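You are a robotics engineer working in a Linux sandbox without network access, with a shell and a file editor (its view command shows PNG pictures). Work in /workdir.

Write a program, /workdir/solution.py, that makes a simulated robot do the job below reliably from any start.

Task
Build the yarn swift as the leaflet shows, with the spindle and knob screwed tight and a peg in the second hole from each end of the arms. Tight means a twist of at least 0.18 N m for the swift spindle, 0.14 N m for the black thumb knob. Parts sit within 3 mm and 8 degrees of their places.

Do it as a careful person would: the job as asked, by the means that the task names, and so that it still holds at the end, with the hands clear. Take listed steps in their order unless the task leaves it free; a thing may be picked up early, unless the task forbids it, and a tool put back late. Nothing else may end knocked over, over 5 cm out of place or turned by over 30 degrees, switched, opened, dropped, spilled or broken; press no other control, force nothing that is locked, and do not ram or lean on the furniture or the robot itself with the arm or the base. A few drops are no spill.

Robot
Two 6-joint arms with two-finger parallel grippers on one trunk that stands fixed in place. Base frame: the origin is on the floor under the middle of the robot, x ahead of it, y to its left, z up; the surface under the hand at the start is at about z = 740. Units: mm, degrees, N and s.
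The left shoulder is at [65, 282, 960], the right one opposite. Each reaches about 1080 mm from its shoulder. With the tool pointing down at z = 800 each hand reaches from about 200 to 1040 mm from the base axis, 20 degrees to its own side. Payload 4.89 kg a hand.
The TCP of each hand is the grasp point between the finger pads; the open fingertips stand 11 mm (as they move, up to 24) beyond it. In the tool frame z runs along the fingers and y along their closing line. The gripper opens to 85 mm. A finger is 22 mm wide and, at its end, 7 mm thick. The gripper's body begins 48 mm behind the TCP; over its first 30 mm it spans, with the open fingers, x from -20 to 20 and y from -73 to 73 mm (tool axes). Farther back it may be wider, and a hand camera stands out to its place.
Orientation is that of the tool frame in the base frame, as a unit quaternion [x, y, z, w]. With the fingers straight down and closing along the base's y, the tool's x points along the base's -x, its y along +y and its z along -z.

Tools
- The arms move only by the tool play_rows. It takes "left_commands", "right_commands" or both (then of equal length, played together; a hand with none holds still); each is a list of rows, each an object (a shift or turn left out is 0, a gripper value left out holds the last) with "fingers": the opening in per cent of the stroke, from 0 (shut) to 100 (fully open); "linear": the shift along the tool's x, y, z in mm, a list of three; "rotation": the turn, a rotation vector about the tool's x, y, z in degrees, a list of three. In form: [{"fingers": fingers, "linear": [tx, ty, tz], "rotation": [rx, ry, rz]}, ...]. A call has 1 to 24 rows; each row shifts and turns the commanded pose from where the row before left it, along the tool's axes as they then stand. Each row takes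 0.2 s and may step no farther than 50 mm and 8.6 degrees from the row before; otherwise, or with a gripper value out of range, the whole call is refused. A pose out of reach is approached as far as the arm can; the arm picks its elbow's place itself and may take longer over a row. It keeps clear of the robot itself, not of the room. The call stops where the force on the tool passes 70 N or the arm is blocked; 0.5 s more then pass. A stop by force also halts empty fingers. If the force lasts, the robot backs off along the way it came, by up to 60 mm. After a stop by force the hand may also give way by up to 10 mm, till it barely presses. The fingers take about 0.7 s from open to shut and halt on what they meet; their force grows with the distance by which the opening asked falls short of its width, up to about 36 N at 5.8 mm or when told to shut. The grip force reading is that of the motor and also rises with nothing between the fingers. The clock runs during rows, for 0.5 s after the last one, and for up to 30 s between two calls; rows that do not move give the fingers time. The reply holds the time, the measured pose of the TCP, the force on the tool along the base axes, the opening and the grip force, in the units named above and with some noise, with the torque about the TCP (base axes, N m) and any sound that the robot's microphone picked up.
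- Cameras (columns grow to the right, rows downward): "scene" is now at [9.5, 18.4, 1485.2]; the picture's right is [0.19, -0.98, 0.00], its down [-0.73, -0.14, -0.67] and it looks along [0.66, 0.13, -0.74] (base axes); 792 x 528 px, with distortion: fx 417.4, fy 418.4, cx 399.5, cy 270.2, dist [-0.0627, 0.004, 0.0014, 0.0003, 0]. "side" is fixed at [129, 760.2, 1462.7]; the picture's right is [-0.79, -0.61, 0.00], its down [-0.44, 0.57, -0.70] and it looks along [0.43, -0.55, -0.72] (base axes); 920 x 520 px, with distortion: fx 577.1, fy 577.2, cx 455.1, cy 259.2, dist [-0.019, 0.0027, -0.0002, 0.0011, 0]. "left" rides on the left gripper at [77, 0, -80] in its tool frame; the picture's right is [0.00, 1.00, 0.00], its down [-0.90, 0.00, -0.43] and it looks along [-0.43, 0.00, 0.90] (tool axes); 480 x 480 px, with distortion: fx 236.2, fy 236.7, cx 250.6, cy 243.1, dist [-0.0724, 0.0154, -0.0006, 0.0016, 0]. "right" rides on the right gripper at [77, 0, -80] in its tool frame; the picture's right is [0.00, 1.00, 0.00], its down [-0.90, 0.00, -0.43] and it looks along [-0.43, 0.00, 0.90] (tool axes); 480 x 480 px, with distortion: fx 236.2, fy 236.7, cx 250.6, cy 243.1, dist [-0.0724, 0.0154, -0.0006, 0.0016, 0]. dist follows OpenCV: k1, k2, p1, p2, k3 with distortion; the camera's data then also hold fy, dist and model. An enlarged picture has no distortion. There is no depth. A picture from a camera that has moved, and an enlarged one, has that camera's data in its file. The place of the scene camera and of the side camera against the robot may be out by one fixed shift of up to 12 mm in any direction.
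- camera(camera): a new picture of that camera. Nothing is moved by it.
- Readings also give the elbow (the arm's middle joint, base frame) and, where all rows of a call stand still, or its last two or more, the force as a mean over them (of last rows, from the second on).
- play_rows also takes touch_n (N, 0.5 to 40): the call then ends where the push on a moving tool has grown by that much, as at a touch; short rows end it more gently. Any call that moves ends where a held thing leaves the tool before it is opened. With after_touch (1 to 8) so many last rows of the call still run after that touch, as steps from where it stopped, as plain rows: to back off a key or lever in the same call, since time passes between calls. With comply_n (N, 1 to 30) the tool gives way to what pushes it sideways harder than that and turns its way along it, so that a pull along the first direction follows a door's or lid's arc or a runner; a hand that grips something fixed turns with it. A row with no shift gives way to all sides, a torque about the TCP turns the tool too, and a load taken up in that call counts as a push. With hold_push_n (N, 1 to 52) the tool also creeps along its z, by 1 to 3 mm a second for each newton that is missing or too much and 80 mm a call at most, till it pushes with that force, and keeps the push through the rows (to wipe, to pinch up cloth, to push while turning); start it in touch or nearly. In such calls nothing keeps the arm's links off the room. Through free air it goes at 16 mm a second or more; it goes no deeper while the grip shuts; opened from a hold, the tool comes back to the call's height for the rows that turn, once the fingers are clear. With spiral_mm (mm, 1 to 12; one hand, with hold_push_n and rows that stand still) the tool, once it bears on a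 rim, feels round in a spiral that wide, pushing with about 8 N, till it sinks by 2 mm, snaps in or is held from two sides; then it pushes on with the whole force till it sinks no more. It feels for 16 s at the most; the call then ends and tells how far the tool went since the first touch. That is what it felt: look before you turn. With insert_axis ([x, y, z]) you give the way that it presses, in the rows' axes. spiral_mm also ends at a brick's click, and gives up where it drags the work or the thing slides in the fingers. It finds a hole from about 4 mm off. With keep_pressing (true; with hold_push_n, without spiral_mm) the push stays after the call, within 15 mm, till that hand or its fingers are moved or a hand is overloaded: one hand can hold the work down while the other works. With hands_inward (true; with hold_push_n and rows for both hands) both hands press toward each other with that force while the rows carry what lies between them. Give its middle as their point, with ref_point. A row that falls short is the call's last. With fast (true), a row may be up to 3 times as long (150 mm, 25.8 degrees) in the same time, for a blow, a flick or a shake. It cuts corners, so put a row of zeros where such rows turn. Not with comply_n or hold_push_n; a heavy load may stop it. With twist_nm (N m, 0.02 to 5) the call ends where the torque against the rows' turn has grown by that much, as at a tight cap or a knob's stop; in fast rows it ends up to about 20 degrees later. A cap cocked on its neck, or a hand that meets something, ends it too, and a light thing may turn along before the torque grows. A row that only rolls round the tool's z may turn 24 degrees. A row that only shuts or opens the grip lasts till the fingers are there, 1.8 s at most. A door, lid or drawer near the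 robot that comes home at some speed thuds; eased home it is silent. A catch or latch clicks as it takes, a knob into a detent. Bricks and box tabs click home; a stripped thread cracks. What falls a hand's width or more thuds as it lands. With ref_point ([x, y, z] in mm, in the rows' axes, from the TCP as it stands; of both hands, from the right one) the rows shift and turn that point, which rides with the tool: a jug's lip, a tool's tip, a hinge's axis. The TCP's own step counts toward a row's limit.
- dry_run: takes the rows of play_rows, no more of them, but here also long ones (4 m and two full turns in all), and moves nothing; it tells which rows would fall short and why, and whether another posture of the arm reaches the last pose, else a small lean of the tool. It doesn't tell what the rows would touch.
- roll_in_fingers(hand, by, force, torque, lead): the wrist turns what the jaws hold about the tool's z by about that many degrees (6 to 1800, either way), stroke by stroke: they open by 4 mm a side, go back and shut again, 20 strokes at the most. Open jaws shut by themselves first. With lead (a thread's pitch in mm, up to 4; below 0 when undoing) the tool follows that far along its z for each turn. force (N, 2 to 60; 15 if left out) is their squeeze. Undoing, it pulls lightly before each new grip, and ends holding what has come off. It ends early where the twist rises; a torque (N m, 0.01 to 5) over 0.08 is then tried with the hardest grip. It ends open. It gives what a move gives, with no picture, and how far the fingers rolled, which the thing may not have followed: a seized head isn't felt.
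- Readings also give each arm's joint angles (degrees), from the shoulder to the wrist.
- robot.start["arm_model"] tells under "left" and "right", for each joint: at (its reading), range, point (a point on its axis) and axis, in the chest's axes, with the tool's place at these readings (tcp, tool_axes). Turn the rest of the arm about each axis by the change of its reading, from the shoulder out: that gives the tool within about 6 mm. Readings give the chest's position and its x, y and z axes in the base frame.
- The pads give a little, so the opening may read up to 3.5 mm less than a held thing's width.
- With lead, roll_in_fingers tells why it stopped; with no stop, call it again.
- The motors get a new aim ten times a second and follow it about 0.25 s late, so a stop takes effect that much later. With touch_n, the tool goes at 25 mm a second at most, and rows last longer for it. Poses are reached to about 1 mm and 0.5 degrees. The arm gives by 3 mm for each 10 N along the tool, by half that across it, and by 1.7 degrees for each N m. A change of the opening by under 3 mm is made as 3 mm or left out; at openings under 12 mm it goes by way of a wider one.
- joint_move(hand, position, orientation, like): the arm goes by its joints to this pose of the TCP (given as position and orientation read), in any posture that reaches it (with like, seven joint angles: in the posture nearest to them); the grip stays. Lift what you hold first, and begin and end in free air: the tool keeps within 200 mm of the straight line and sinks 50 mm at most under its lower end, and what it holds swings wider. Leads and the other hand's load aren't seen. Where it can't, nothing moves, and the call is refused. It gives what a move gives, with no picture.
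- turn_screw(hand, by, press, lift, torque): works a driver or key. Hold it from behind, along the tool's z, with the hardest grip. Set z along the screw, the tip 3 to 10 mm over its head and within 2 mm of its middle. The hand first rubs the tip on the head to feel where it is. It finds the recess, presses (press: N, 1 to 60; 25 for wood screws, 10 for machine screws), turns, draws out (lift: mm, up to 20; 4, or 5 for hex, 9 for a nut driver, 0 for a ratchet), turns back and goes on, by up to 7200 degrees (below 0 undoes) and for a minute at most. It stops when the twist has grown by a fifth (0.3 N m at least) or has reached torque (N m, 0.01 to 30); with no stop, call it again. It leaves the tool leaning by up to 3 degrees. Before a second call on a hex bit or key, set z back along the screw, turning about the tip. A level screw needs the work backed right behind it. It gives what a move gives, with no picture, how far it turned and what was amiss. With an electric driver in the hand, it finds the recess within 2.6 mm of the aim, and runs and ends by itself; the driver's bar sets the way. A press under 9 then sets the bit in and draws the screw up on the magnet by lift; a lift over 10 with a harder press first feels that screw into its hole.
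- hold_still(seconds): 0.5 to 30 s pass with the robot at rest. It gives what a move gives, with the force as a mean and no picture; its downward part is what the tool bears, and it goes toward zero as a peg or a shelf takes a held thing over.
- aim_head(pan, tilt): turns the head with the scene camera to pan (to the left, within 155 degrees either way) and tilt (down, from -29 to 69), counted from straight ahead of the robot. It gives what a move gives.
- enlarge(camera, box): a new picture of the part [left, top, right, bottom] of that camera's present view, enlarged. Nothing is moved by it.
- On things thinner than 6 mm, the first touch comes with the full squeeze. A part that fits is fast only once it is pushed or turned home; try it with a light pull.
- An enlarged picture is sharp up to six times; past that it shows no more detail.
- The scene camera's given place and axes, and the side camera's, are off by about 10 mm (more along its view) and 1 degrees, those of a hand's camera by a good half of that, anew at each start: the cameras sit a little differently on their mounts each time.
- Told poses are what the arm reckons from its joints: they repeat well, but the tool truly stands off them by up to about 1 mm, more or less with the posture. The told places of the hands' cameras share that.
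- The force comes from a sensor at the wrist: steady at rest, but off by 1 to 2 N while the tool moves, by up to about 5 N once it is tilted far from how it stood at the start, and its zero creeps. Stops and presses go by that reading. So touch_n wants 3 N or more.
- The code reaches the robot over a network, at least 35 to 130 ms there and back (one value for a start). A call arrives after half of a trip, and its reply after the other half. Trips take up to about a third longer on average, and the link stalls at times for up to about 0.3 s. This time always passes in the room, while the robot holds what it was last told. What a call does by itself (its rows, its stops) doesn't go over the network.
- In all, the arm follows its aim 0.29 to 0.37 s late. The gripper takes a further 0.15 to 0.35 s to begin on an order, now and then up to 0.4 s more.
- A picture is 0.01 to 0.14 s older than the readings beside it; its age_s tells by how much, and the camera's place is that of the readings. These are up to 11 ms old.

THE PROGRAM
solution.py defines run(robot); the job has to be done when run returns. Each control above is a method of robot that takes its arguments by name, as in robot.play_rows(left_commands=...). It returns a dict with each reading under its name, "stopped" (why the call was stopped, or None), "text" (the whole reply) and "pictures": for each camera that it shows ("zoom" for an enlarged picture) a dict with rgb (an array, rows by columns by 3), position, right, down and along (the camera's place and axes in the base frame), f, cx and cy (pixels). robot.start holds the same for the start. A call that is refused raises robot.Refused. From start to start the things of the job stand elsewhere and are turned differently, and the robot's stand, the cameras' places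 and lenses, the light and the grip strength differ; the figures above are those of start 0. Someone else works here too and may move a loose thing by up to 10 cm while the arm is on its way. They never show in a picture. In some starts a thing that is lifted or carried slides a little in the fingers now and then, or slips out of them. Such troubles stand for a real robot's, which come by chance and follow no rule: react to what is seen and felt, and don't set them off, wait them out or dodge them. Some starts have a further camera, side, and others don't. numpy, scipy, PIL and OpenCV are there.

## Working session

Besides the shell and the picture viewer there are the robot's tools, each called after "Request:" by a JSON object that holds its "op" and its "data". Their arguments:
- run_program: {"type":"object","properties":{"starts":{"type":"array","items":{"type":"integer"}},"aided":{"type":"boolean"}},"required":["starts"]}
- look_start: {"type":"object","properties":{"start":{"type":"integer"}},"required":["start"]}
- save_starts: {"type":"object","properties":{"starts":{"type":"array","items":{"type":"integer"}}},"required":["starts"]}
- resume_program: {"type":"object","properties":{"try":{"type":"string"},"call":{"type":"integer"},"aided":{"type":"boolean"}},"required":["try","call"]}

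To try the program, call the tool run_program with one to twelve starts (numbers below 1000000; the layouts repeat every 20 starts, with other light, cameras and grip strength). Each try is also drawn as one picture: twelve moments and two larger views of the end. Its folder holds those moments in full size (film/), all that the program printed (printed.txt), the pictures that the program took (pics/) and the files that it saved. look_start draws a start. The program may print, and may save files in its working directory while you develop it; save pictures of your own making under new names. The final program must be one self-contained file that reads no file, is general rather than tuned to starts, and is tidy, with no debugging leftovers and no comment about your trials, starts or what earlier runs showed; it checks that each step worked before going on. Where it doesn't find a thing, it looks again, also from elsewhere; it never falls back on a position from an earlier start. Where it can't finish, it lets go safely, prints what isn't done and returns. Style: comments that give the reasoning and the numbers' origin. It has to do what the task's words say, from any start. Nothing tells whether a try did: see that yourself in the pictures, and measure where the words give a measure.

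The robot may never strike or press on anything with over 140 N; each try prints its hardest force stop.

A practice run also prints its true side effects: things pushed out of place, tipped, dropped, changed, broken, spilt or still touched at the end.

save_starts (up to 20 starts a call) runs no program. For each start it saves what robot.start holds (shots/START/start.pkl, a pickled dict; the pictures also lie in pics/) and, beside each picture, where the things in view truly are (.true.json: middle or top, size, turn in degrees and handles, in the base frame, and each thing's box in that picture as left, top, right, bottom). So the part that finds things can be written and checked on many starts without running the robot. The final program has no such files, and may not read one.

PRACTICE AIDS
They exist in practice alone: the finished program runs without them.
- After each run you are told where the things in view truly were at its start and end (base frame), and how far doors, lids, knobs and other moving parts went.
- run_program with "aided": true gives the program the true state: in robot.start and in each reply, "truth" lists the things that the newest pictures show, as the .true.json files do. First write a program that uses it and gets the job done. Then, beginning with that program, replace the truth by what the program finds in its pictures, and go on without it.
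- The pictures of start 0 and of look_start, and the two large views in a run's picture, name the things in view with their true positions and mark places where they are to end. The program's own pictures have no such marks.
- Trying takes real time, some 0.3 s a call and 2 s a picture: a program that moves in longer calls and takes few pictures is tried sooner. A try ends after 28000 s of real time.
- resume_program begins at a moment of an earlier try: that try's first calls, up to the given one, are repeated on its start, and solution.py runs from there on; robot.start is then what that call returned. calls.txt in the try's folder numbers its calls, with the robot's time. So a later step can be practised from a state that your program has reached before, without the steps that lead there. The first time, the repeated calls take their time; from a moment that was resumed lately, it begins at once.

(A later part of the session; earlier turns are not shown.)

Request:
{"op": "run_program", "data": {"starts": [196,197,198,199,200,201,202,203,204,205,206,207]}}

```text
start 196: the program ran to its end; ended at 1325 s after 840 calls; force stops 0; side effects: none; picture: runs/059_start196/film.png
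truly, at the start (base frame, mm): notched swift foot middle [596.0, 218.0, 752.0], turned 178.0 degrees; swift cross foot middle [605.0, 308.0, 758.0], turned 3.0 degrees; wooden spacer middle [446.0, -277.0, 757.0], turned 33.0 degrees; nylon bearing ring middle [630.0, -118.0, 748.0], turned -159.0 degrees; brass washer middle [694.0, -383.0, 744.0], turned 109.0 degrees; pale swift arm middle [597.0, 468.0, 755.0], turned 3.0 degrees; dark swift arm middle [601.0, 388.0, 755.0], turned 3.0 degrees; yarn peg middle [710.0, -175.0, 800.0], turned -90.0 degrees; yarn peg middle [710.0, -250.0, 800.0], turned -90.0 degrees; yarn peg middle [710.0, -325.0, 800.0], turned -90.0 degrees; yarn peg middle [630.0, -325.0, 800.0], turned -90.0 degrees; swift spindle middle [630.0, -175.0, 801.0], turned -90.0 degrees; black thumb knob middle [467.0, -375.0, 754.0], turned 79.0 degrees; leaflet middle [918.0, 201.0, 873.0], turned -90.0 degrees; parts board middle [601.0, 388.0, 743.0], turned -87.0 degrees; parts board middle [595.0, -250.0, 754.0], turned -90.0 degrees
truly, at the end (base frame, mm): notched swift foot middle [570.0, 53.0, 752.0], turned 125.0 degrees; swift cross foot middle [569.0, 53.0, 752.0], turned 36.0 degrees; wooden spacer middle [569.0, 53.0, 791.0], turned 33.0 degrees; nylon bearing ring middle [569.0, 53.0, 806.0], turned -129.0 degrees; brass washer middle [569.0, 54.0, 833.0], turned -177.0 degrees; pale swift arm middle [569.0, 54.0, 820.0], turned -55.0 degrees; dark swift arm middle [569.0, 53.0, 820.0], turned 35.0 degrees; yarn peg middle [674.0, 128.0, 866.0], turned -47.0 degrees; yarn peg middle [495.0, 158.0, 866.0], turned -36.0 degrees; yarn peg middle [644.0, -51.0, 866.0], turned -57.0 degrees; yarn peg middle [465.0, -20.0,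 866.0], turned -44.0 degrees; swift spindle middle [570.0, 53.0, 796.0], turned -112.0 degrees; black thumb knob middle [570.0, 53.0, 849.0], turned 128.0 degrees; parts board middle [601.0, 388.0, 743.0], turned -87.0 degrees; parts board middle [596.0, -248.0, 754.0], turned -89.0 degrees
done: lay the notched foot
the cross foot stopped 10 mm short; trying again
the cross foot stopped 22 mm short; trying again
done: fit the cross foot
the spindle is tight at 0.45 N m
done: screw in the spindle
done: slide on the spacer
done: slide on the nylon ring
done: slide on the pale arm
done: fit the dark arm
the fingers missed the brass washer; starting this step again
the right arm stopped in row 1 (right hand): the held thing left the tool; the commanded pose is now the measured one; starting this step again
done: slide on the washer
the thumb knob is tight at 0.33 N m
done: screw on the knob
done: set the four pegs

start 197: the program ran to its end; ended at 1154 s after 776 calls; force stops 0; side effects: none; picture: runs/059_start197/film.png
truly, at the start (base frame, mm): notched swift foot middle [668.0, 5.0, 752.0], turned -11.0 degrees; swift cross foot middle [688.0, 284.0, 758.0], turned 2.0 degrees; wooden spacer middle [580.0, -236.0, 757.0], turned 90.0 degrees; nylon bearing ring middle [531.0, -143.0, 749.0], turned -13.0 degrees; brass washer middle [547.0, -300.0, 750.0], turned -59.0 degrees; pale swift arm middle [681.0, 444.0, 755.0], turned 2.0 degrees; dark swift arm middle [684.0, 364.0, 755.0], turned 2.0 degrees; yarn peg middle [810.0, -175.0, 800.0], turned -90.0 degrees; yarn peg middle [810.0, -250.0, 800.0], turned -90.0 degrees; yarn peg middle [810.0, -325.0, 800.0], turned -90.0 degrees; yarn peg middle [730.0, -325.0, 800.0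], turned -90.0 degrees; swift spindle middle [730.0, -175.0, 801.0], turned -90.0 degrees; black thumb knob middle [668.0, -383.0, 753.0], turned 121.0 degrees; parts board middle [684.0, 364.0, 743.0], turned -88.0 degrees; parts board middle [695.0, -250.0, 754.0], turned -90.0 degrees
truly, at the end (base frame, mm): notched swift foot middle [654.0, 58.0, 752.0], turned -60.0 degrees; swift cross foot middle [654.0, 58.0, 752.0], turned 30.0 degrees; wooden spacer middle [653.0, 58.0, 791.0], turned 87.0 degrees; nylon bearing ring middle [654.0, 58.0, 806.0], turned -18.0 degrees; brass washer middle [654.0, 58.0, 833.0], turned -62.0 degrees; pale swift arm middle [653.0, 57.0, 820.0], turned -62.0 degrees; dark swift arm middle [654.0, 57.0, 820.0], turned 27.0 degrees; yarn peg middle [594.0, 171.0, 866.0], turned -42.0 degrees; yarn peg middle [768.0, 116.0, 866.0], turned -53.0 degrees; yarn peg middle [713.0, -56.0, 866.0], turned -61.0 degrees; yarn peg middle [540.0, -2.0, 866.0], turned -49.0 degrees; swift spindle middle [654.0, 58.0, 796.0], turned -123.0 degrees; black thumb knob middle [654.0, 58.0, 849.0], turned 177.0 degrees; parts board middle [684.0, 364.0, 743.0], turned -88.0 degrees; parts board middle [695.0, -250.0, 754.0], turned -90.0 degrees
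done: lay the notched foot
done: fit the cross foot
the spindle is tight at 0.38 N m
done: screw in the spindle
done: slide on the spacer
done: slide on the nylon ring
done: slide on the pale arm
done: fit the dark arm
done: slide on the washer
the thumb knob is tight at 0.27 N m
done: screw on the knob
done: set the four pegs

start 198: the program ran to its end; ended at 1426 s after 895 calls; force stops 0; side effects: none; picture: runs/059_start198/film.png
truly, at the start (base frame, mm): notched swift foot middle [653.0, 14.0, 752.0], turned -163.0 degrees; swift cross foot middle [674.0, 309.0, 756.0], turned 4.0 degrees; wooden spacer middle [601.0, -159.0, 757.0], turned 170.0 degrees; nylon bearing ring middle [483.0, -230.0, 750.0], turned 34.0 degrees; brass washer middle [565.0, -251.0, 750.0], turned 173.0 degrees; pale swift arm middle [617.0, 513.0, 755.0], turned 9.0 degrees; dark swift arm middle [630.0, 434.0, 755.0], turned 9.0 degrees; yarn peg middle [760.0, -125.0, 800.0], turned -90.0 degrees; yarn peg middle [760.0, -200.0, 800.0], turned -90.0 degrees; yarn peg middle [760.0, -275.0, 800.0], turned -90.0 degrees; yarn peg middle [680.0, -275.0, 800.0], turned -90.0 degrees; swift spindle middle [680.0, -125.0, 801.0], turned -90.0 degrees; black thumb knob middle [605.0, -332.0, 753.0], turned -104.0 degrees; parts board middle [645.0, -200.0, 754.0], turned -90.0 degrees; parts board middle [630.0, 434.0, 743.0], turned -81.0 degrees; leaflet middle [973.0, 214.0, 873.0], turned -83.0 degrees
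truly, at the end (base frame, mm): notched swift foot middle [605.0, 98.0, 752.0], turned -150.0 degrees; swift cross foot middle [605.0, 98.0, 752.0], turned -59.0 degrees; wooden spacer middle [606.0, 98.0, 791.0], turned 152.0 degrees; nylon bearing ring middle [606.0, 98.0, 806.0], turned 30.0 degrees; brass washer middle [605.0, 98.0, 833.0], turned 173.0 degrees; pale swift arm middle [606.0, 98.0, 820.0], turned 30.0 degrees; dark swift arm middle [606.0, 98.0, 820.0], turned -59.0 degrees; yarn peg middle [717.0, 161.0, 866.0], turned -38.0 degrees; yarn peg middle [540.0, 208.0, 866.0], turned -38.0 degrees; yarn peg middle [672.0, -12.0, 866.0], turned -56.0 degrees; yarn peg middle [494.0, 35.0, 866.0], turned -44.0 degrees; swift spindle middle [605.0, 98.0, 796.0], turned -111.0 degrees; black thumb knob middle [605.0, 98.0, 849.0], turned 9.0 degrees; parts board middle [630.0, 434.0, 743.0], turned -81.0 degrees; parts board middle [645.0, -200.0, 754.0], turned -90.0 degrees
done: lay the notched foot
done: fit the cross foot
the spindle is not tight yet
the spindle is tight at 0.26 N m
done: screw in the spindle
done: slide on the spacer
done: slide on the nylon ring
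done: slide on the pale arm
done: fit the dark arm
done: slide on the washer
the thumb knob is not tight yet
the thumb knob is tight at 0.24 N m
done: screw on the knob
done: set the four pegs

start 199: the program ran to its end; ended at 1316 s after 809 calls; force stops 0; side effects: none; picture: runs/059_start199/film.png
truly, at the start (base frame, mm): notched swift foot middle [624.0, -12.0, 752.0], turned -178.0 degrees; swift cross foot middle [627.0, 363.0, 758.0], turned 0.0 degrees; wooden spacer middle [585.0, -242.0, 757.0], turned 38.0 degrees; nylon bearing ring middle [552.0, -169.0, 750.0], turned -79.0 degrees; brass washer middle [737.0, -332.0, 744.0], turned 6.0 degrees; pale swift arm middle [655.0, 561.0, 755.0], turned -4.0 degrees; dark swift arm middle [626.0, 443.0, 755.0], turned 0.0 degrees; yarn peg middle [760.0, -125.0, 800.0], turned -90.0 degrees; yarn peg middle [760.0, -200.0, 800.0], turned -90.0 degrees; yarn peg middle [760.0, -275.0, 800.0], turned -90.0 degrees; yarn peg middle [680.0, -275.0, 800.0], turned -90.0 degrees; swift spindle middle [680.0, -125.0, 801.0], turned -90.0 degrees; black thumb knob middle [479.0, -267.0, 754.0], turned 46.0 degrees; parts board middle [645.0, -200.0, 754.0], turned -90.0 degrees; parts board middle [626.0, 443.0, 743.0], turned -90.0 degrees
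truly, at the end (base frame, mm): notched swift foot middle [604.0, 100.0, 752.0], turned -138.0 degrees; swift cross foot middle [604.0, 100.0, 752.0], turned -47.0 degrees; wooden spacer middle [604.0, 100.0, 791.0], turned 34.0 degrees; nylon bearing ring middle [604.0, 100.0, 806.0], turned -80.0 degrees; brass washer middle [604.0, 100.0, 833.0], turned -57.0 degrees; pale swift arm middle [604.0, 100.0, 820.0], turned 40.0 degrees; dark swift arm middle [604.0, 100.0, 820.0], turned -48.0 degrees; yarn peg middle [701.0, 183.0, 866.0], turned -46.0 degrees; yarn peg middle [519.0, 196.0, 866.0], turned -24.0 degrees; yarn peg middle [689.0, 4.0, 866.0], turned -55.0 degrees; yarn peg middle [506.0, 17.0, 866.0], turned -31.0 degrees; swift spindle middle [604.0, 100.0, 796.0], turned -111.0 degrees; black thumb knob middle [604.0, 100.0, 849.0], turned 160.0 degrees; parts board middle [626.0, 443.0, 743.0], turned -90.0 degrees; parts board middle [645.0, -199.0, 754.0], turned -90.0 degrees
done: lay the notched foot
done: fit the cross foot
the spindle is tight at 0.50 N m
done: screw in the spindle
done: slide on the spacer
done: slide on the nylon ring
done: slide on the pale arm
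done: fit the dark arm
the fingers missed the brass washer; starting this step again
the right arm stopped in row 1 (right hand): the held thing left the tool; the commanded pose is now the measured one; starting this step again
done: slide on the washer
the thumb knob is tight at 0.33 N m
done: screw on the knob
done: set the four pegs

start 200: the program ran to its end; ended at 1294 s after 824 calls; force stops 0; side effects: none; picture: runs/059_start200/film.png
truly, at the start (base frame, mm): notched swift foot middle [701.0, 131.0, 752.0], turned 49.0 degrees; swift cross foot middle [693.0, 348.0, 758.0], turned -2.0 degrees; wooden spacer middle [540.0, -159.0, 757.0], turned -29.0 degrees; nylon bearing ring middle [613.0, -129.0, 750.0], turned -13.0 degrees; brass washer middle [552.0, -313.0, 748.0], turned -84.0 degrees; pale swift arm middle [663.0, 550.0, 755.0], turned -25.0 degrees; dark swift arm middle [693.0, 401.0, 755.0], turned 179.0 degrees; yarn peg middle [803.0, -98.0, 800.0], turned -86.0 degrees; yarn peg middle [807.0, -173.0, 800.0], turned -86.0 degrees; yarn peg middle [812.0, -248.0, 800.0], turned -86.0 degrees; yarn peg middle [732.0, -253.0, 800.0], turned -86.0 degrees; swift spindle middle [723.0, -103.0, 801.0], turned -86.0 degrees; black thumb knob middle [541.0, -257.0, 756.0], turned 25.0 degrees; parts board middle [695.0, 428.0, 743.0], turned -92.0 degrees; parts board middle [692.0, -180.0, 754.0], turned -86.0 degrees; leaflet middle [1001.0, 183.0, 873.0], turned -88.0 degrees
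truly, at the end (base frame, mm): notched swift foot middle [649.0, 123.0, 752.0], turned 43.0 degrees; swift cross foot middle [649.0, 123.0, 752.0], turned -46.0 degrees; wooden spacer middle [649.0, 123.0, 791.0], turned -37.0 degrees; nylon bearing ring middle [648.0, 123.0, 806.0], turned -14.0 degrees; brass washer middle [649.0, 123.0, 833.0], turned -33.0 degrees; pale swift arm middle [649.0, 122.0, 820.0], turned 42.0 degrees; dark swift arm middle [649.0, 122.0, 820.0], turned 133.0 degrees; yarn peg middle [745.0, 208.0, 866.0], turned -39.0 degrees; yarn peg middle [562.0, 216.0, 866.0], turned -34.0 degrees; yarn peg middle [737.0, 29.0, 866.0], turned -53.0 degrees; yarn peg middle [554.0, 37.0, 866.0], turned -43.0 degrees; swift spindle middle [649.0, 123.0, 796.0], turned -99.0 degrees; black thumb knob middle [649.0, 123.0, 849.0], turned 135.0 degrees; parts board middle [695.0, 428.0, 743.0], turned -92.0 degrees
done: lay the notched foot
done: fit the cross foot
the spindle is tight at 0.34 N m
done: screw in the spindle
done: slide on the spacer
done: slide on the nylon ring
done: slide on the pale arm
done: fit the dark arm
done: slide on the washer
the thumb knob is tight at 0.25 N m
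done: screw on the knob
done: set the four pegs

start 201: the program ran to its end; ended at 1298 s after 822 calls; force stops 0; side effects: none; picture: runs/059_start201/film.png
truly, at the start (base frame, mm): notched swift foot middle [605.0, 14.0, 752.0], turned 178.0 degrees; swift cross foot middle [600.0, 310.0, 757.0], turned 174.0 degrees; wooden spacer middle [548.0, -101.0, 757.0], turned -37.0 degrees; nylon bearing ring middle [432.0, -114.0, 750.0], turned -121.0 degrees; brass washer middle [519.0, -264.0, 750.0], turned 104.0 degrees; pale swift arm middle [603.0, 517.0, 755.0], turned -2.0 degrees; dark swift arm middle [600.0, 437.0, 755.0], turned -2.0 degrees; yarn peg middle [710.0, -124.0, 800.0], turned -89.0 degrees; yarn peg middle [710.0, -199.0, 800.0], turned -89.0 degrees; yarn peg middle [711.0, -274.0, 800.0], turned -89.0 degrees; yarn peg middle [631.0, -275.0, 800.0], turned -89.0 degrees; swift spindle middle [630.0, -125.0, 801.0], turned -89.0 degrees; black thumb knob middle [439.0, -289.0, 756.0], turned 107.0 degrees; leaflet middle [929.0, 280.0, 873.0], turned -97.0 degrees; parts board middle [600.0, 437.0, 743.0], turned -92.0 degrees; parts board middle [595.0, -201.0, 754.0], turned -89.0 degrees
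truly, at the end (base frame, mm): notched swift foot middle [554.0, 101.0, 752.0], turned 126.0 degrees; swift cross foot middle [554.0, 101.0, 752.0], turned -143.0 degrees; wooden spacer middle [553.0, 101.0, 791.0], turned -43.0 degrees; nylon bearing ring middle [554.0, 101.0, 806.0], turned 80.0 degrees; brass washer middle [553.0, 101.0, 833.0], turned 95.0 degrees; pale swift arm middle [554.0, 101.0, 820.0], turned -54.0 degrees; dark swift arm middle [554.0, 102.0, 820.0], turned 37.0 degrees; yarn peg middle [657.0, 178.0, 866.0], turned -44.0 degrees; yarn peg middle [478.0, 205.0, 866.0], turned -33.0 degrees; yarn peg middle [630.0, -2.0, 866.0], turned -53.0 degrees; yarn peg middle [451.0, 25.0, 866.0], turned -41.0 degrees; swift spindle middle [554.0, 101.0, 796.0], turned -117.0 degrees; black thumb knob middle [554.0, 101.0, 849.0], turned -139.0 degrees; parts board middle [600.0, 437.0, 743.0], turned -92.0 degrees; parts board middle [595.0, -201.0, 754.0], turned -89.0 degrees
done: lay the notched foot
done: fit the cross foot
the spindle is tight at 0.50 N m
done: screw in the spindle
done: slide on the spacer
the nylon ring slipped out of the fingers; starting this step again
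the nylon ring is not in its place
done: slide on the nylon ring
done: slide on the pale arm
done: fit the dark arm
the brass washer slipped out of the fingers; starting this step again
done: slide on the washer
the thumb knob is tight at 0.34 N m
done: screw on the knob
done: set the four pegs

start 202: the program ran to its end; ended at 1214 s after 805 calls; force stops 0; side effects: none; picture: runs/059_start202/film.png
truly, at the start (base frame, mm): notched swift foot middle [676.0, 159.0, 752.0], turned -84.0 degrees; swift cross foot middle [616.0, 430.0, 758.0], turned -8.0 degrees; wooden spacer middle [613.0, -92.0, 757.0], turned -7.0 degrees; nylon bearing ring middle [498.0, -193.0, 750.0], turned -27.0 degrees; brass washer middle [499.0, -87.0, 750.0], turned -78.0 degrees; pale swift arm middle [638.0, 588.0, 755.0], turned -8.0 degrees; dark swift arm middle [627.0, 509.0, 755.0], turned -8.0 degrees; yarn peg middle [746.0, -54.0, 800.0], turned -83.0 degrees; yarn peg middle [756.0, -128.0, 800.0], turned -83.0 degrees; yarn peg middle [765.0, -202.0, 800.0], turned -83.0 degrees; yarn peg middle [685.0, -212.0, 800.0], turned -83.0 degrees; swift spindle middle [667.0, -63.0, 801.0], turned -83.0 degrees; black thumb knob middle [520.0, -285.0, 754.0], turned -168.0 degrees; parts board middle [641.0, -142.0, 754.0], turned -83.0 degrees; parts board middle [627.0, 509.0, 743.0], turned -98.0 degrees; leaflet middle [969.0, 258.0, 873.0], turned -80.0 degrees
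truly, at the end (base frame, mm): notched swift foot middle [603.0, 170.0, 752.0], turned -56.0 degrees; swift cross foot middle [603.0, 170.0, 752.0], turned 35.0 degrees; wooden spacer middle [603.0, 170.0, 791.0], turned -13.0 degrees; nylon bearing ring middle [603.0, 170.0, 806.0], turned -33.0 degrees; brass washer middle [603.0, 169.0, 833.0], turned -81.0 degrees; pale swift arm middle [603.0, 170.0, 820.0], turned -56.0 degrees; dark swift arm middle [603.0, 169.0, 820.0], turned 34.0 degrees; yarn peg middle [709.0, 242.0, 866.0], turned -35.0 degrees; yarn peg middle [531.0, 275.0, 866.0], turned -26.0 degrees; yarn peg middle [676.0, 64.0, 866.0], turned -44.0 degrees; yarn peg middle [497.0, 97.0, 866.0], turned -31.0 degrees; swift spindle middle [603.0, 170.0, 796.0], turned -107.0 degrees; black thumb knob middle [603.0, 170.0, 849.0], turned -44.0 degrees; parts board middle [627.0, 509.0, 743.0], turned -98.0 degrees
done: lay the notched foot
done: fit the cross foot
the spindle is tight at 0.37 N m
done: screw in the spindle
done: slide on the spacer
done: slide on the nylon ring
done: slide on the pale arm
done: fit the dark arm
done: slide on the washer
the thumb knob is tight at 0.28 N m
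done: screw on the knob
the peg catches in its hole; trying again
done: set the four pegs

start 203: the program ran to its end; ended at 1100 s after 737 calls; force stops 0; side effects: none; picture: runs/059_start203/film.png
truly, at the start (base frame, mm): notched swift foot middle [565.0, 173.0, 752.0], turned -32.0 degrees; swift cross foot middle [531.0, 414.0, 758.0], turned 3.0 degrees; wooden spacer middle [509.0, -174.0, 757.0], turned 109.0 degrees; nylon bearing ring middle [382.0, -31.0, 750.0], turned -104.0 degrees; brass washer middle [399.0, -214.0, 750.0], turned -159.0 degrees; pale swift arm middle [524.0, 574.0, 755.0], turned 3.0 degrees; dark swift arm middle [528.0, 494.0, 755.0], turned 3.0 degrees; yarn peg middle [653.0, -41.0, 800.0], turned -86.0 degrees; yarn peg middle [658.0, -115.0, 800.0], turned -86.0 degrees; yarn peg middle [664.0, -190.0, 800.0], turned -86.0 degrees; yarn peg middle [584.0, -196.0, 800.0], turned -86.0 degrees; swift spindle middle [573.0, -47.0, 801.0], turned -86.0 degrees; black thumb knob middle [433.0, -292.0, 750.0], turned -13.0 degrees; parts board middle [544.0, -124.0, 754.0], turned -86.0 degrees; parts board middle [528.0, 494.0, 743.0], turned -87.0 degrees; leaflet middle [869.0, 239.0, 873.0], turned -89.0 degrees
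truly, at the end (base frame, mm): notched swift foot middle [517.0, 183.0, 752.0], turned -49.0 degrees; swift cross foot middle [517.0, 183.0, 752.0], turned 42.0 degrees; wooden spacer middle [517.0, 183.0, 791.0], turned 107.0 degrees; nylon bearing ring middle [517.0, 184.0, 806.0], turned -105.0 degrees; brass washer middle [517.0, 184.0, 833.0], turned -160.0 degrees; pale swift arm middle [517.0, 183.0, 820.0], turned -49.0 degrees; dark swift arm middle [517.0, 184.0, 820.0], turned 41.0 degrees; yarn peg middle [614.0, 268.0, 866.0], turned -32.0 degrees; yarn peg middle [432.0, 280.0, 866.0], turned -22.0 degrees; yarn peg middle [602.0, 87.0, 866.0], turned -39.0 degrees; yarn peg middle [420.0, 99.0, 866.0], turned -29.0 degrees; swift spindle middle [517.0, 183.0, 796.0], turned -113.0 degrees; black thumb knob middle [517.0, 183.0, 849.0], turned 106.0 degrees; parts board middle [528.0, 494.0, 743.0], turned -87.0 degrees
done: lay the notched foot
done: fit the cross foot
the spindle is tight at 0.61 N m
done: screw in the spindle
done: slide on the spacer
done: slide on the nylon ring
done: slide on the pale arm
done: fit the dark arm
done: slide on the washer
the thumb knob is tight at 0.37 N m
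done: screw on the knob
done: set the four pegs

start 204: the program ran to its end; ended at 1282 s after 793 calls; force stops 0; side effects: none; picture: runs/059_start204/film.png
truly, at the start (base frame, mm): notched swift foot middle [577.0, 71.0, 752.0], turned -180.0 degrees; swift cross foot middle [508.0, 220.0, 758.0], turned -15.0 degrees; wooden spacer middle [471.0, -400.0, 757.0], turned 170.0 degrees; nylon bearing ring middle [390.0, -301.0, 750.0], turned 23.0 degrees; brass washer middle [517.0, -267.0, 750.0], turned 63.0 degrees; pale swift arm middle [549.0, 375.0, 755.0], turned -15.0 degrees; dark swift arm middle [529.0, 298.0, 755.0], turned -15.0 degrees; yarn peg middle [651.0, -277.0, 800.0], turned -99.0 degrees; yarn peg middle [638.0, -351.0, 800.0], turned -99.0 degrees; yarn peg middle [626.0, -425.0, 800.0], turned -99.0 degrees; yarn peg middle [547.0, -412.0, 800.0], turned -99.0 degrees; swift spindle middle [572.0, -264.0, 801.0], turned -99.0 degrees; black thumb knob middle [389.0, -401.0, 756.0], turned -137.0 degrees; parts board middle [525.0, -332.0, 754.0], turned -99.0 degrees; leaflet middle [865.0, 72.0, 873.0], turned -83.0 degrees; parts board middle [529.0, 298.0, 743.0], turned -105.0 degrees
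truly, at the end (base frame, mm): notched swift foot middle [573.0, -18.0, 752.0], turned -154.0 degrees; swift cross foot middle [573.0, -18.0, 752.0], turned -63.0 degrees; wooden spacer middle [574.0, -19.0, 791.0], turned 164.0 degrees; nylon bearing ring middle [574.0, -19.0, 806.0], turned 20.0 degrees; brass washer middle [574.0, -19.0, 833.0], turned 62.0 degrees; pale swift arm middle [574.0, -18.0, 820.0], turned 25.0 degrees; dark swift arm middle [574.0, -18.0, 820.0], turned -64.0 degrees; yarn peg middle [517.0, 97.0, 866.0], turned -52.0 degrees; yarn peg middle [690.0, 36.0, 866.0], turned -65.0 degrees; yarn peg middle [631.0, -133.0, 866.0], turned -73.0 degrees; yarn peg middle [458.0, -73.0, 866.0], turned -59.0 degrees; swift spindle middle [573.0, -18.0, 796.0], turned -135.0 degrees; black thumb knob middle [573.0, -18.0, 849.0], turned -23.0 degrees; parts board middle [525.0, -332.0, 754.0], turned -99.0 degrees; parts board middle [529.0, 298.0, 743.0], turned -105.0 degrees
done: lay the notched foot
done: fit the cross foot
the spindle is tight at 0.40 N m
done: screw in the spindle
done: slide on the spacer
done: slide on the nylon ring
done: slide on the pale arm
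done: fit the dark arm
done: slide on the washer
the thumb knob is tight at 0.31 N m
done: screw on the knob
done: set the four pegs

start 205: the program ran to its end; ended at 1212 s after 791 calls; force stops 0; side effects: none; picture: runs/059_start205/film.png
truly, at the start (base frame, mm): notched swift foot middle [617.0, 134.0, 752.0], turned 81.0 degrees; swift cross foot middle [595.0, 360.0, 758.0], turned 0.0 degrees; wooden spacer middle [532.0, -150.0, 757.0], turned 73.0 degrees; nylon bearing ring middle [460.0, -69.0, 750.0], turned -19.0 degrees; brass washer middle [690.0, -334.0, 744.0], turned 40.0 degrees; pale swift arm middle [595.0, 520.0, 755.0], turned 0.0 degrees; dark swift arm middle [595.0, 440.0, 755.0], turned 0.0 degrees; yarn peg middle [704.0, -96.0, 800.0], turned -85.0 degrees; yarn peg middle [710.0, -171.0, 800.0], turned -85.0 degrees; yarn peg middle [716.0, -245.0, 800.0], turned -85.0 degrees; yarn peg middle [636.0, -252.0, 800.0], turned -85.0 degrees; swift spindle middle [624.0, -102.0, 801.0], turned -85.0 degrees; black thumb knob middle [484.0, -275.0, 756.0], turned 170.0 degrees; parts board middle [595.0, -180.0, 754.0], turned -85.0 degrees; parts board middle [595.0, 440.0, 743.0], turned -90.0 degrees; leaflet middle [911.0, 192.0, 873.0], turned -91.0 degrees
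truly, at the end (base frame, mm): notched swift foot middle [554.0, 130.0, 752.0], turned 41.0 degrees; swift cross foot middle [554.0, 130.0, 752.0], turned -48.0 degrees; wooden spacer middle [554.0, 130.0, 791.0], turned 62.0 degrees; nylon bearing ring middle [554.0, 130.0, 806.0], turned 35.0 degrees; brass washer middle [554.0, 130.0, 833.0], turned 29.0 degrees; pale swift arm middle [554.0, 130.0, 820.0], turned 40.0 degrees; dark swift arm middle [554.0, 130.0, 820.0], turned -48.0 degrees; yarn peg middle [652.0, 212.0, 866.0], turned -37.0 degrees; yarn peg middle [469.0, 226.0, 866.0], turned -26.0 degrees; yarn peg middle [640.0, 34.0, 866.0], turned -45.0 degrees; yarn peg middle [457.0, 47.0, 866.0], turned -34.0 degrees; swift spindle middle [554.0, 130.0, 796.0], turned -101.0 degrees; black thumb knob middle [554.0, 130.0, 849.0], turned -81.0 degrees; parts board middle [595.0, 440.0, 743.0], turned -90.0 degrees; parts board middle [595.0, -180.0, 754.0], turned -85.0 degrees
done: lay the notched foot
done: fit the cross foot
the spindle is tight at 0.33 N m
done: screw in the spindle
done: slide on the spacer
done: slide on the nylon ring
done: slide on the pale arm
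done: fit the dark arm
done: slide on the washer
the thumb knob is tight at 0.26 N m
done: screw on the knob
done: set the four pegs

start 206: the program ran to its end; ended at 1332 s after 825 calls; force stops 0; side effects: none; picture: runs/059_start206/film.png
truly, at the start (base frame, mm): notched swift foot middle [572.0, 147.0, 752.0], turned -23.0 degrees; swift cross foot middle [546.0, 298.0, 758.0], turned -16.0 degrees; wooden spacer middle [426.0, -376.0, 751.0], turned 88.0 degrees; nylon bearing ring middle [525.0, -214.0, 750.0], turned -39.0 degrees; brass washer middle [435.0, -173.0, 750.0], turned 90.0 degrees; pale swift arm middle [552.0, 484.0, 755.0], turned -10.0 degrees; dark swift arm middle [589.0, 384.0, 755.0], turned -1.0 degrees; yarn peg middle [702.0, -159.0, 800.0], turned -88.0 degrees; yarn peg middle [704.0, -234.0, 800.0], turned -88.0 degrees; yarn peg middle [707.0, -309.0, 800.0], turned -88.0 degrees; yarn peg middle [627.0, -312.0, 800.0], turned -88.0 degrees; swift spindle middle [622.0, -162.0, 801.0], turned -88.0 degrees; black thumb knob middle [434.0, -272.0, 756.0], turned 49.0 degrees; parts board middle [589.0, -238.0, 754.0], turned -88.0 degrees; parts board middle [589.0, 384.0, 743.0], turned -91.0 degrees; leaflet middle [921.0, 125.0, 873.0], turned -81.0 degrees
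truly, at the end (base frame, mm): notched swift foot middle [566.0, 64.0, 752.0], turned -47.0 degrees; swift cross foot middle [566.0, 64.0, 752.0], turned 44.0 degrees; wooden spacer middle [565.0, 64.0, 791.0], turned 48.0 degrees; nylon bearing ring middle [565.0, 65.0, 806.0], turned -36.0 degrees; brass washer middle [565.0, 64.0, 833.0], turned 90.0 degrees; pale swift arm middle [565.0, 64.0, 820.0], turned -46.0 degrees; dark swift arm middle [565.0, 65.0, 820.0], turned 44.0 degrees; yarn peg middle [657.0, 154.0, 866.0], turned -42.0 degrees; yarn peg middle [476.0, 157.0, 866.0], turned -32.0 degrees; yarn peg middle [654.0, -29.0, 866.0], turned -44.0 degrees; yarn peg middle [473.0, -24.0, 866.0], turned -44.0 degrees; swift spindle middle [566.0, 64.0, 796.0], turned -100.0 degrees; black thumb knob middle [566.0, 64.0, 849.0], turned 170.0 degrees; parts board middle [589.0, 384.0, 743.0], turned -91.0 degrees; parts board middle [589.0, -238.0, 754.0], turned -88.0 degrees
done: lay the notched foot
done: fit the cross foot
the spindle is tight at 0.44 N m
done: screw in the spindle
done: slide on the spacer
done: slide on the nylon ring
done: slide on the pale arm
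done: fit the dark arm
done: slide on the washer
the thumb knob is tight at 0.34 N m
done: screw on the knob
done: set the four pegs

start 207: the program ran to its end; ended at 1137 s after 754 calls; force stops 0; side effects: none; picture: runs/059_start207/film.png
truly, at the start (base frame, mm): notched swift foot middle [604.0, -18.0, 752.0], turned -140.0 degrees; swift cross foot middle [595.0, 210.0, 758.0], turned 0.0 degrees; wooden spacer middle [491.0, -452.0, 757.0], turned 75.0 degrees; nylon bearing ring middle [424.0, -282.0, 748.0], turned -79.0 degrees; brass washer middle [426.0, -409.0, 747.0], turned -52.0 degrees; pale swift arm middle [551.0, 390.0, 755.0], turned 173.0 degrees; dark swift arm middle [595.0, 290.0, 755.0], turned 0.0 degrees; yarn peg middle [710.0, -275.0, 800.0], turned -90.0 degrees; yarn peg middle [710.0, -350.0, 800.0], turned -90.0 degrees; yarn peg middle [710.0, -425.0, 800.0], turned -90.0 degrees; yarn peg middle [630.0, -425.0, 800.0], turned -90.0 degrees; swift spindle middle [630.0, -275.0, 801.0], turned -90.0 degrees; black thumb knob middle [616.0, -381.0, 756.0], turned -156.0 degrees; parts board middle [595.0, -350.0, 754.0], turned -90.0 degrees; parts board middle [595.0, 290.0, 743.0], turned -90.0 degrees; leaflet middle [930.0, 52.0, 873.0], turned -81.0 degrees
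truly, at the end (base frame, mm): notched swift foot middle [554.0, -11.0, 752.0], turned -138.0 degrees; swift cross foot middle [554.0, -11.0, 752.0], turned -47.0 degrees; wooden spacer middle [554.0, -11.0, 791.0], turned 73.0 degrees; nylon bearing ring middle [554.0, -12.0, 806.0], turned -82.0 degrees; brass washer middle [554.0, -11.0, 833.0], turned -54.0 degrees; pale swift arm middle [555.0, -12.0, 820.0], turned -139.0 degrees; dark swift arm middle [555.0, -12.0, 820.0], turned -50.0 degrees; yarn peg middle [652.0, 72.0, 866.0], turned -50.0 degrees; yarn peg middle [472.0, 86.0, 866.0], turned -40.0 degrees; yarn peg middle [457.0, -95.0, 866.0], turned -50.0 degrees; yarn peg middle [638.0, -110.0, 866.0], turned -62.0 degrees; swift spindle middle [554.0, -11.0, 796.0], turned -111.0 degrees; black thumb knob middle [554.0, -11.0, 849.0], turned -20.0 degrees; parts board middle [595.0, -350.0, 754.0], turned -90.0 degrees; parts board middle [595.0, 290.0, 743.0], turned -90.0 degrees
done: lay the notched foot
done: fit the cross foot
the spindle is tight at 0.47 N m
done: screw in the spindle
done: slide on the spacer
done: slide on the nylon ring
done: slide on the pale arm
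done: fit the dark arm
done: slide on the washer
the thumb knob is tight at 0.33 N m
done: screw on the knob
done: set the four pegs
```

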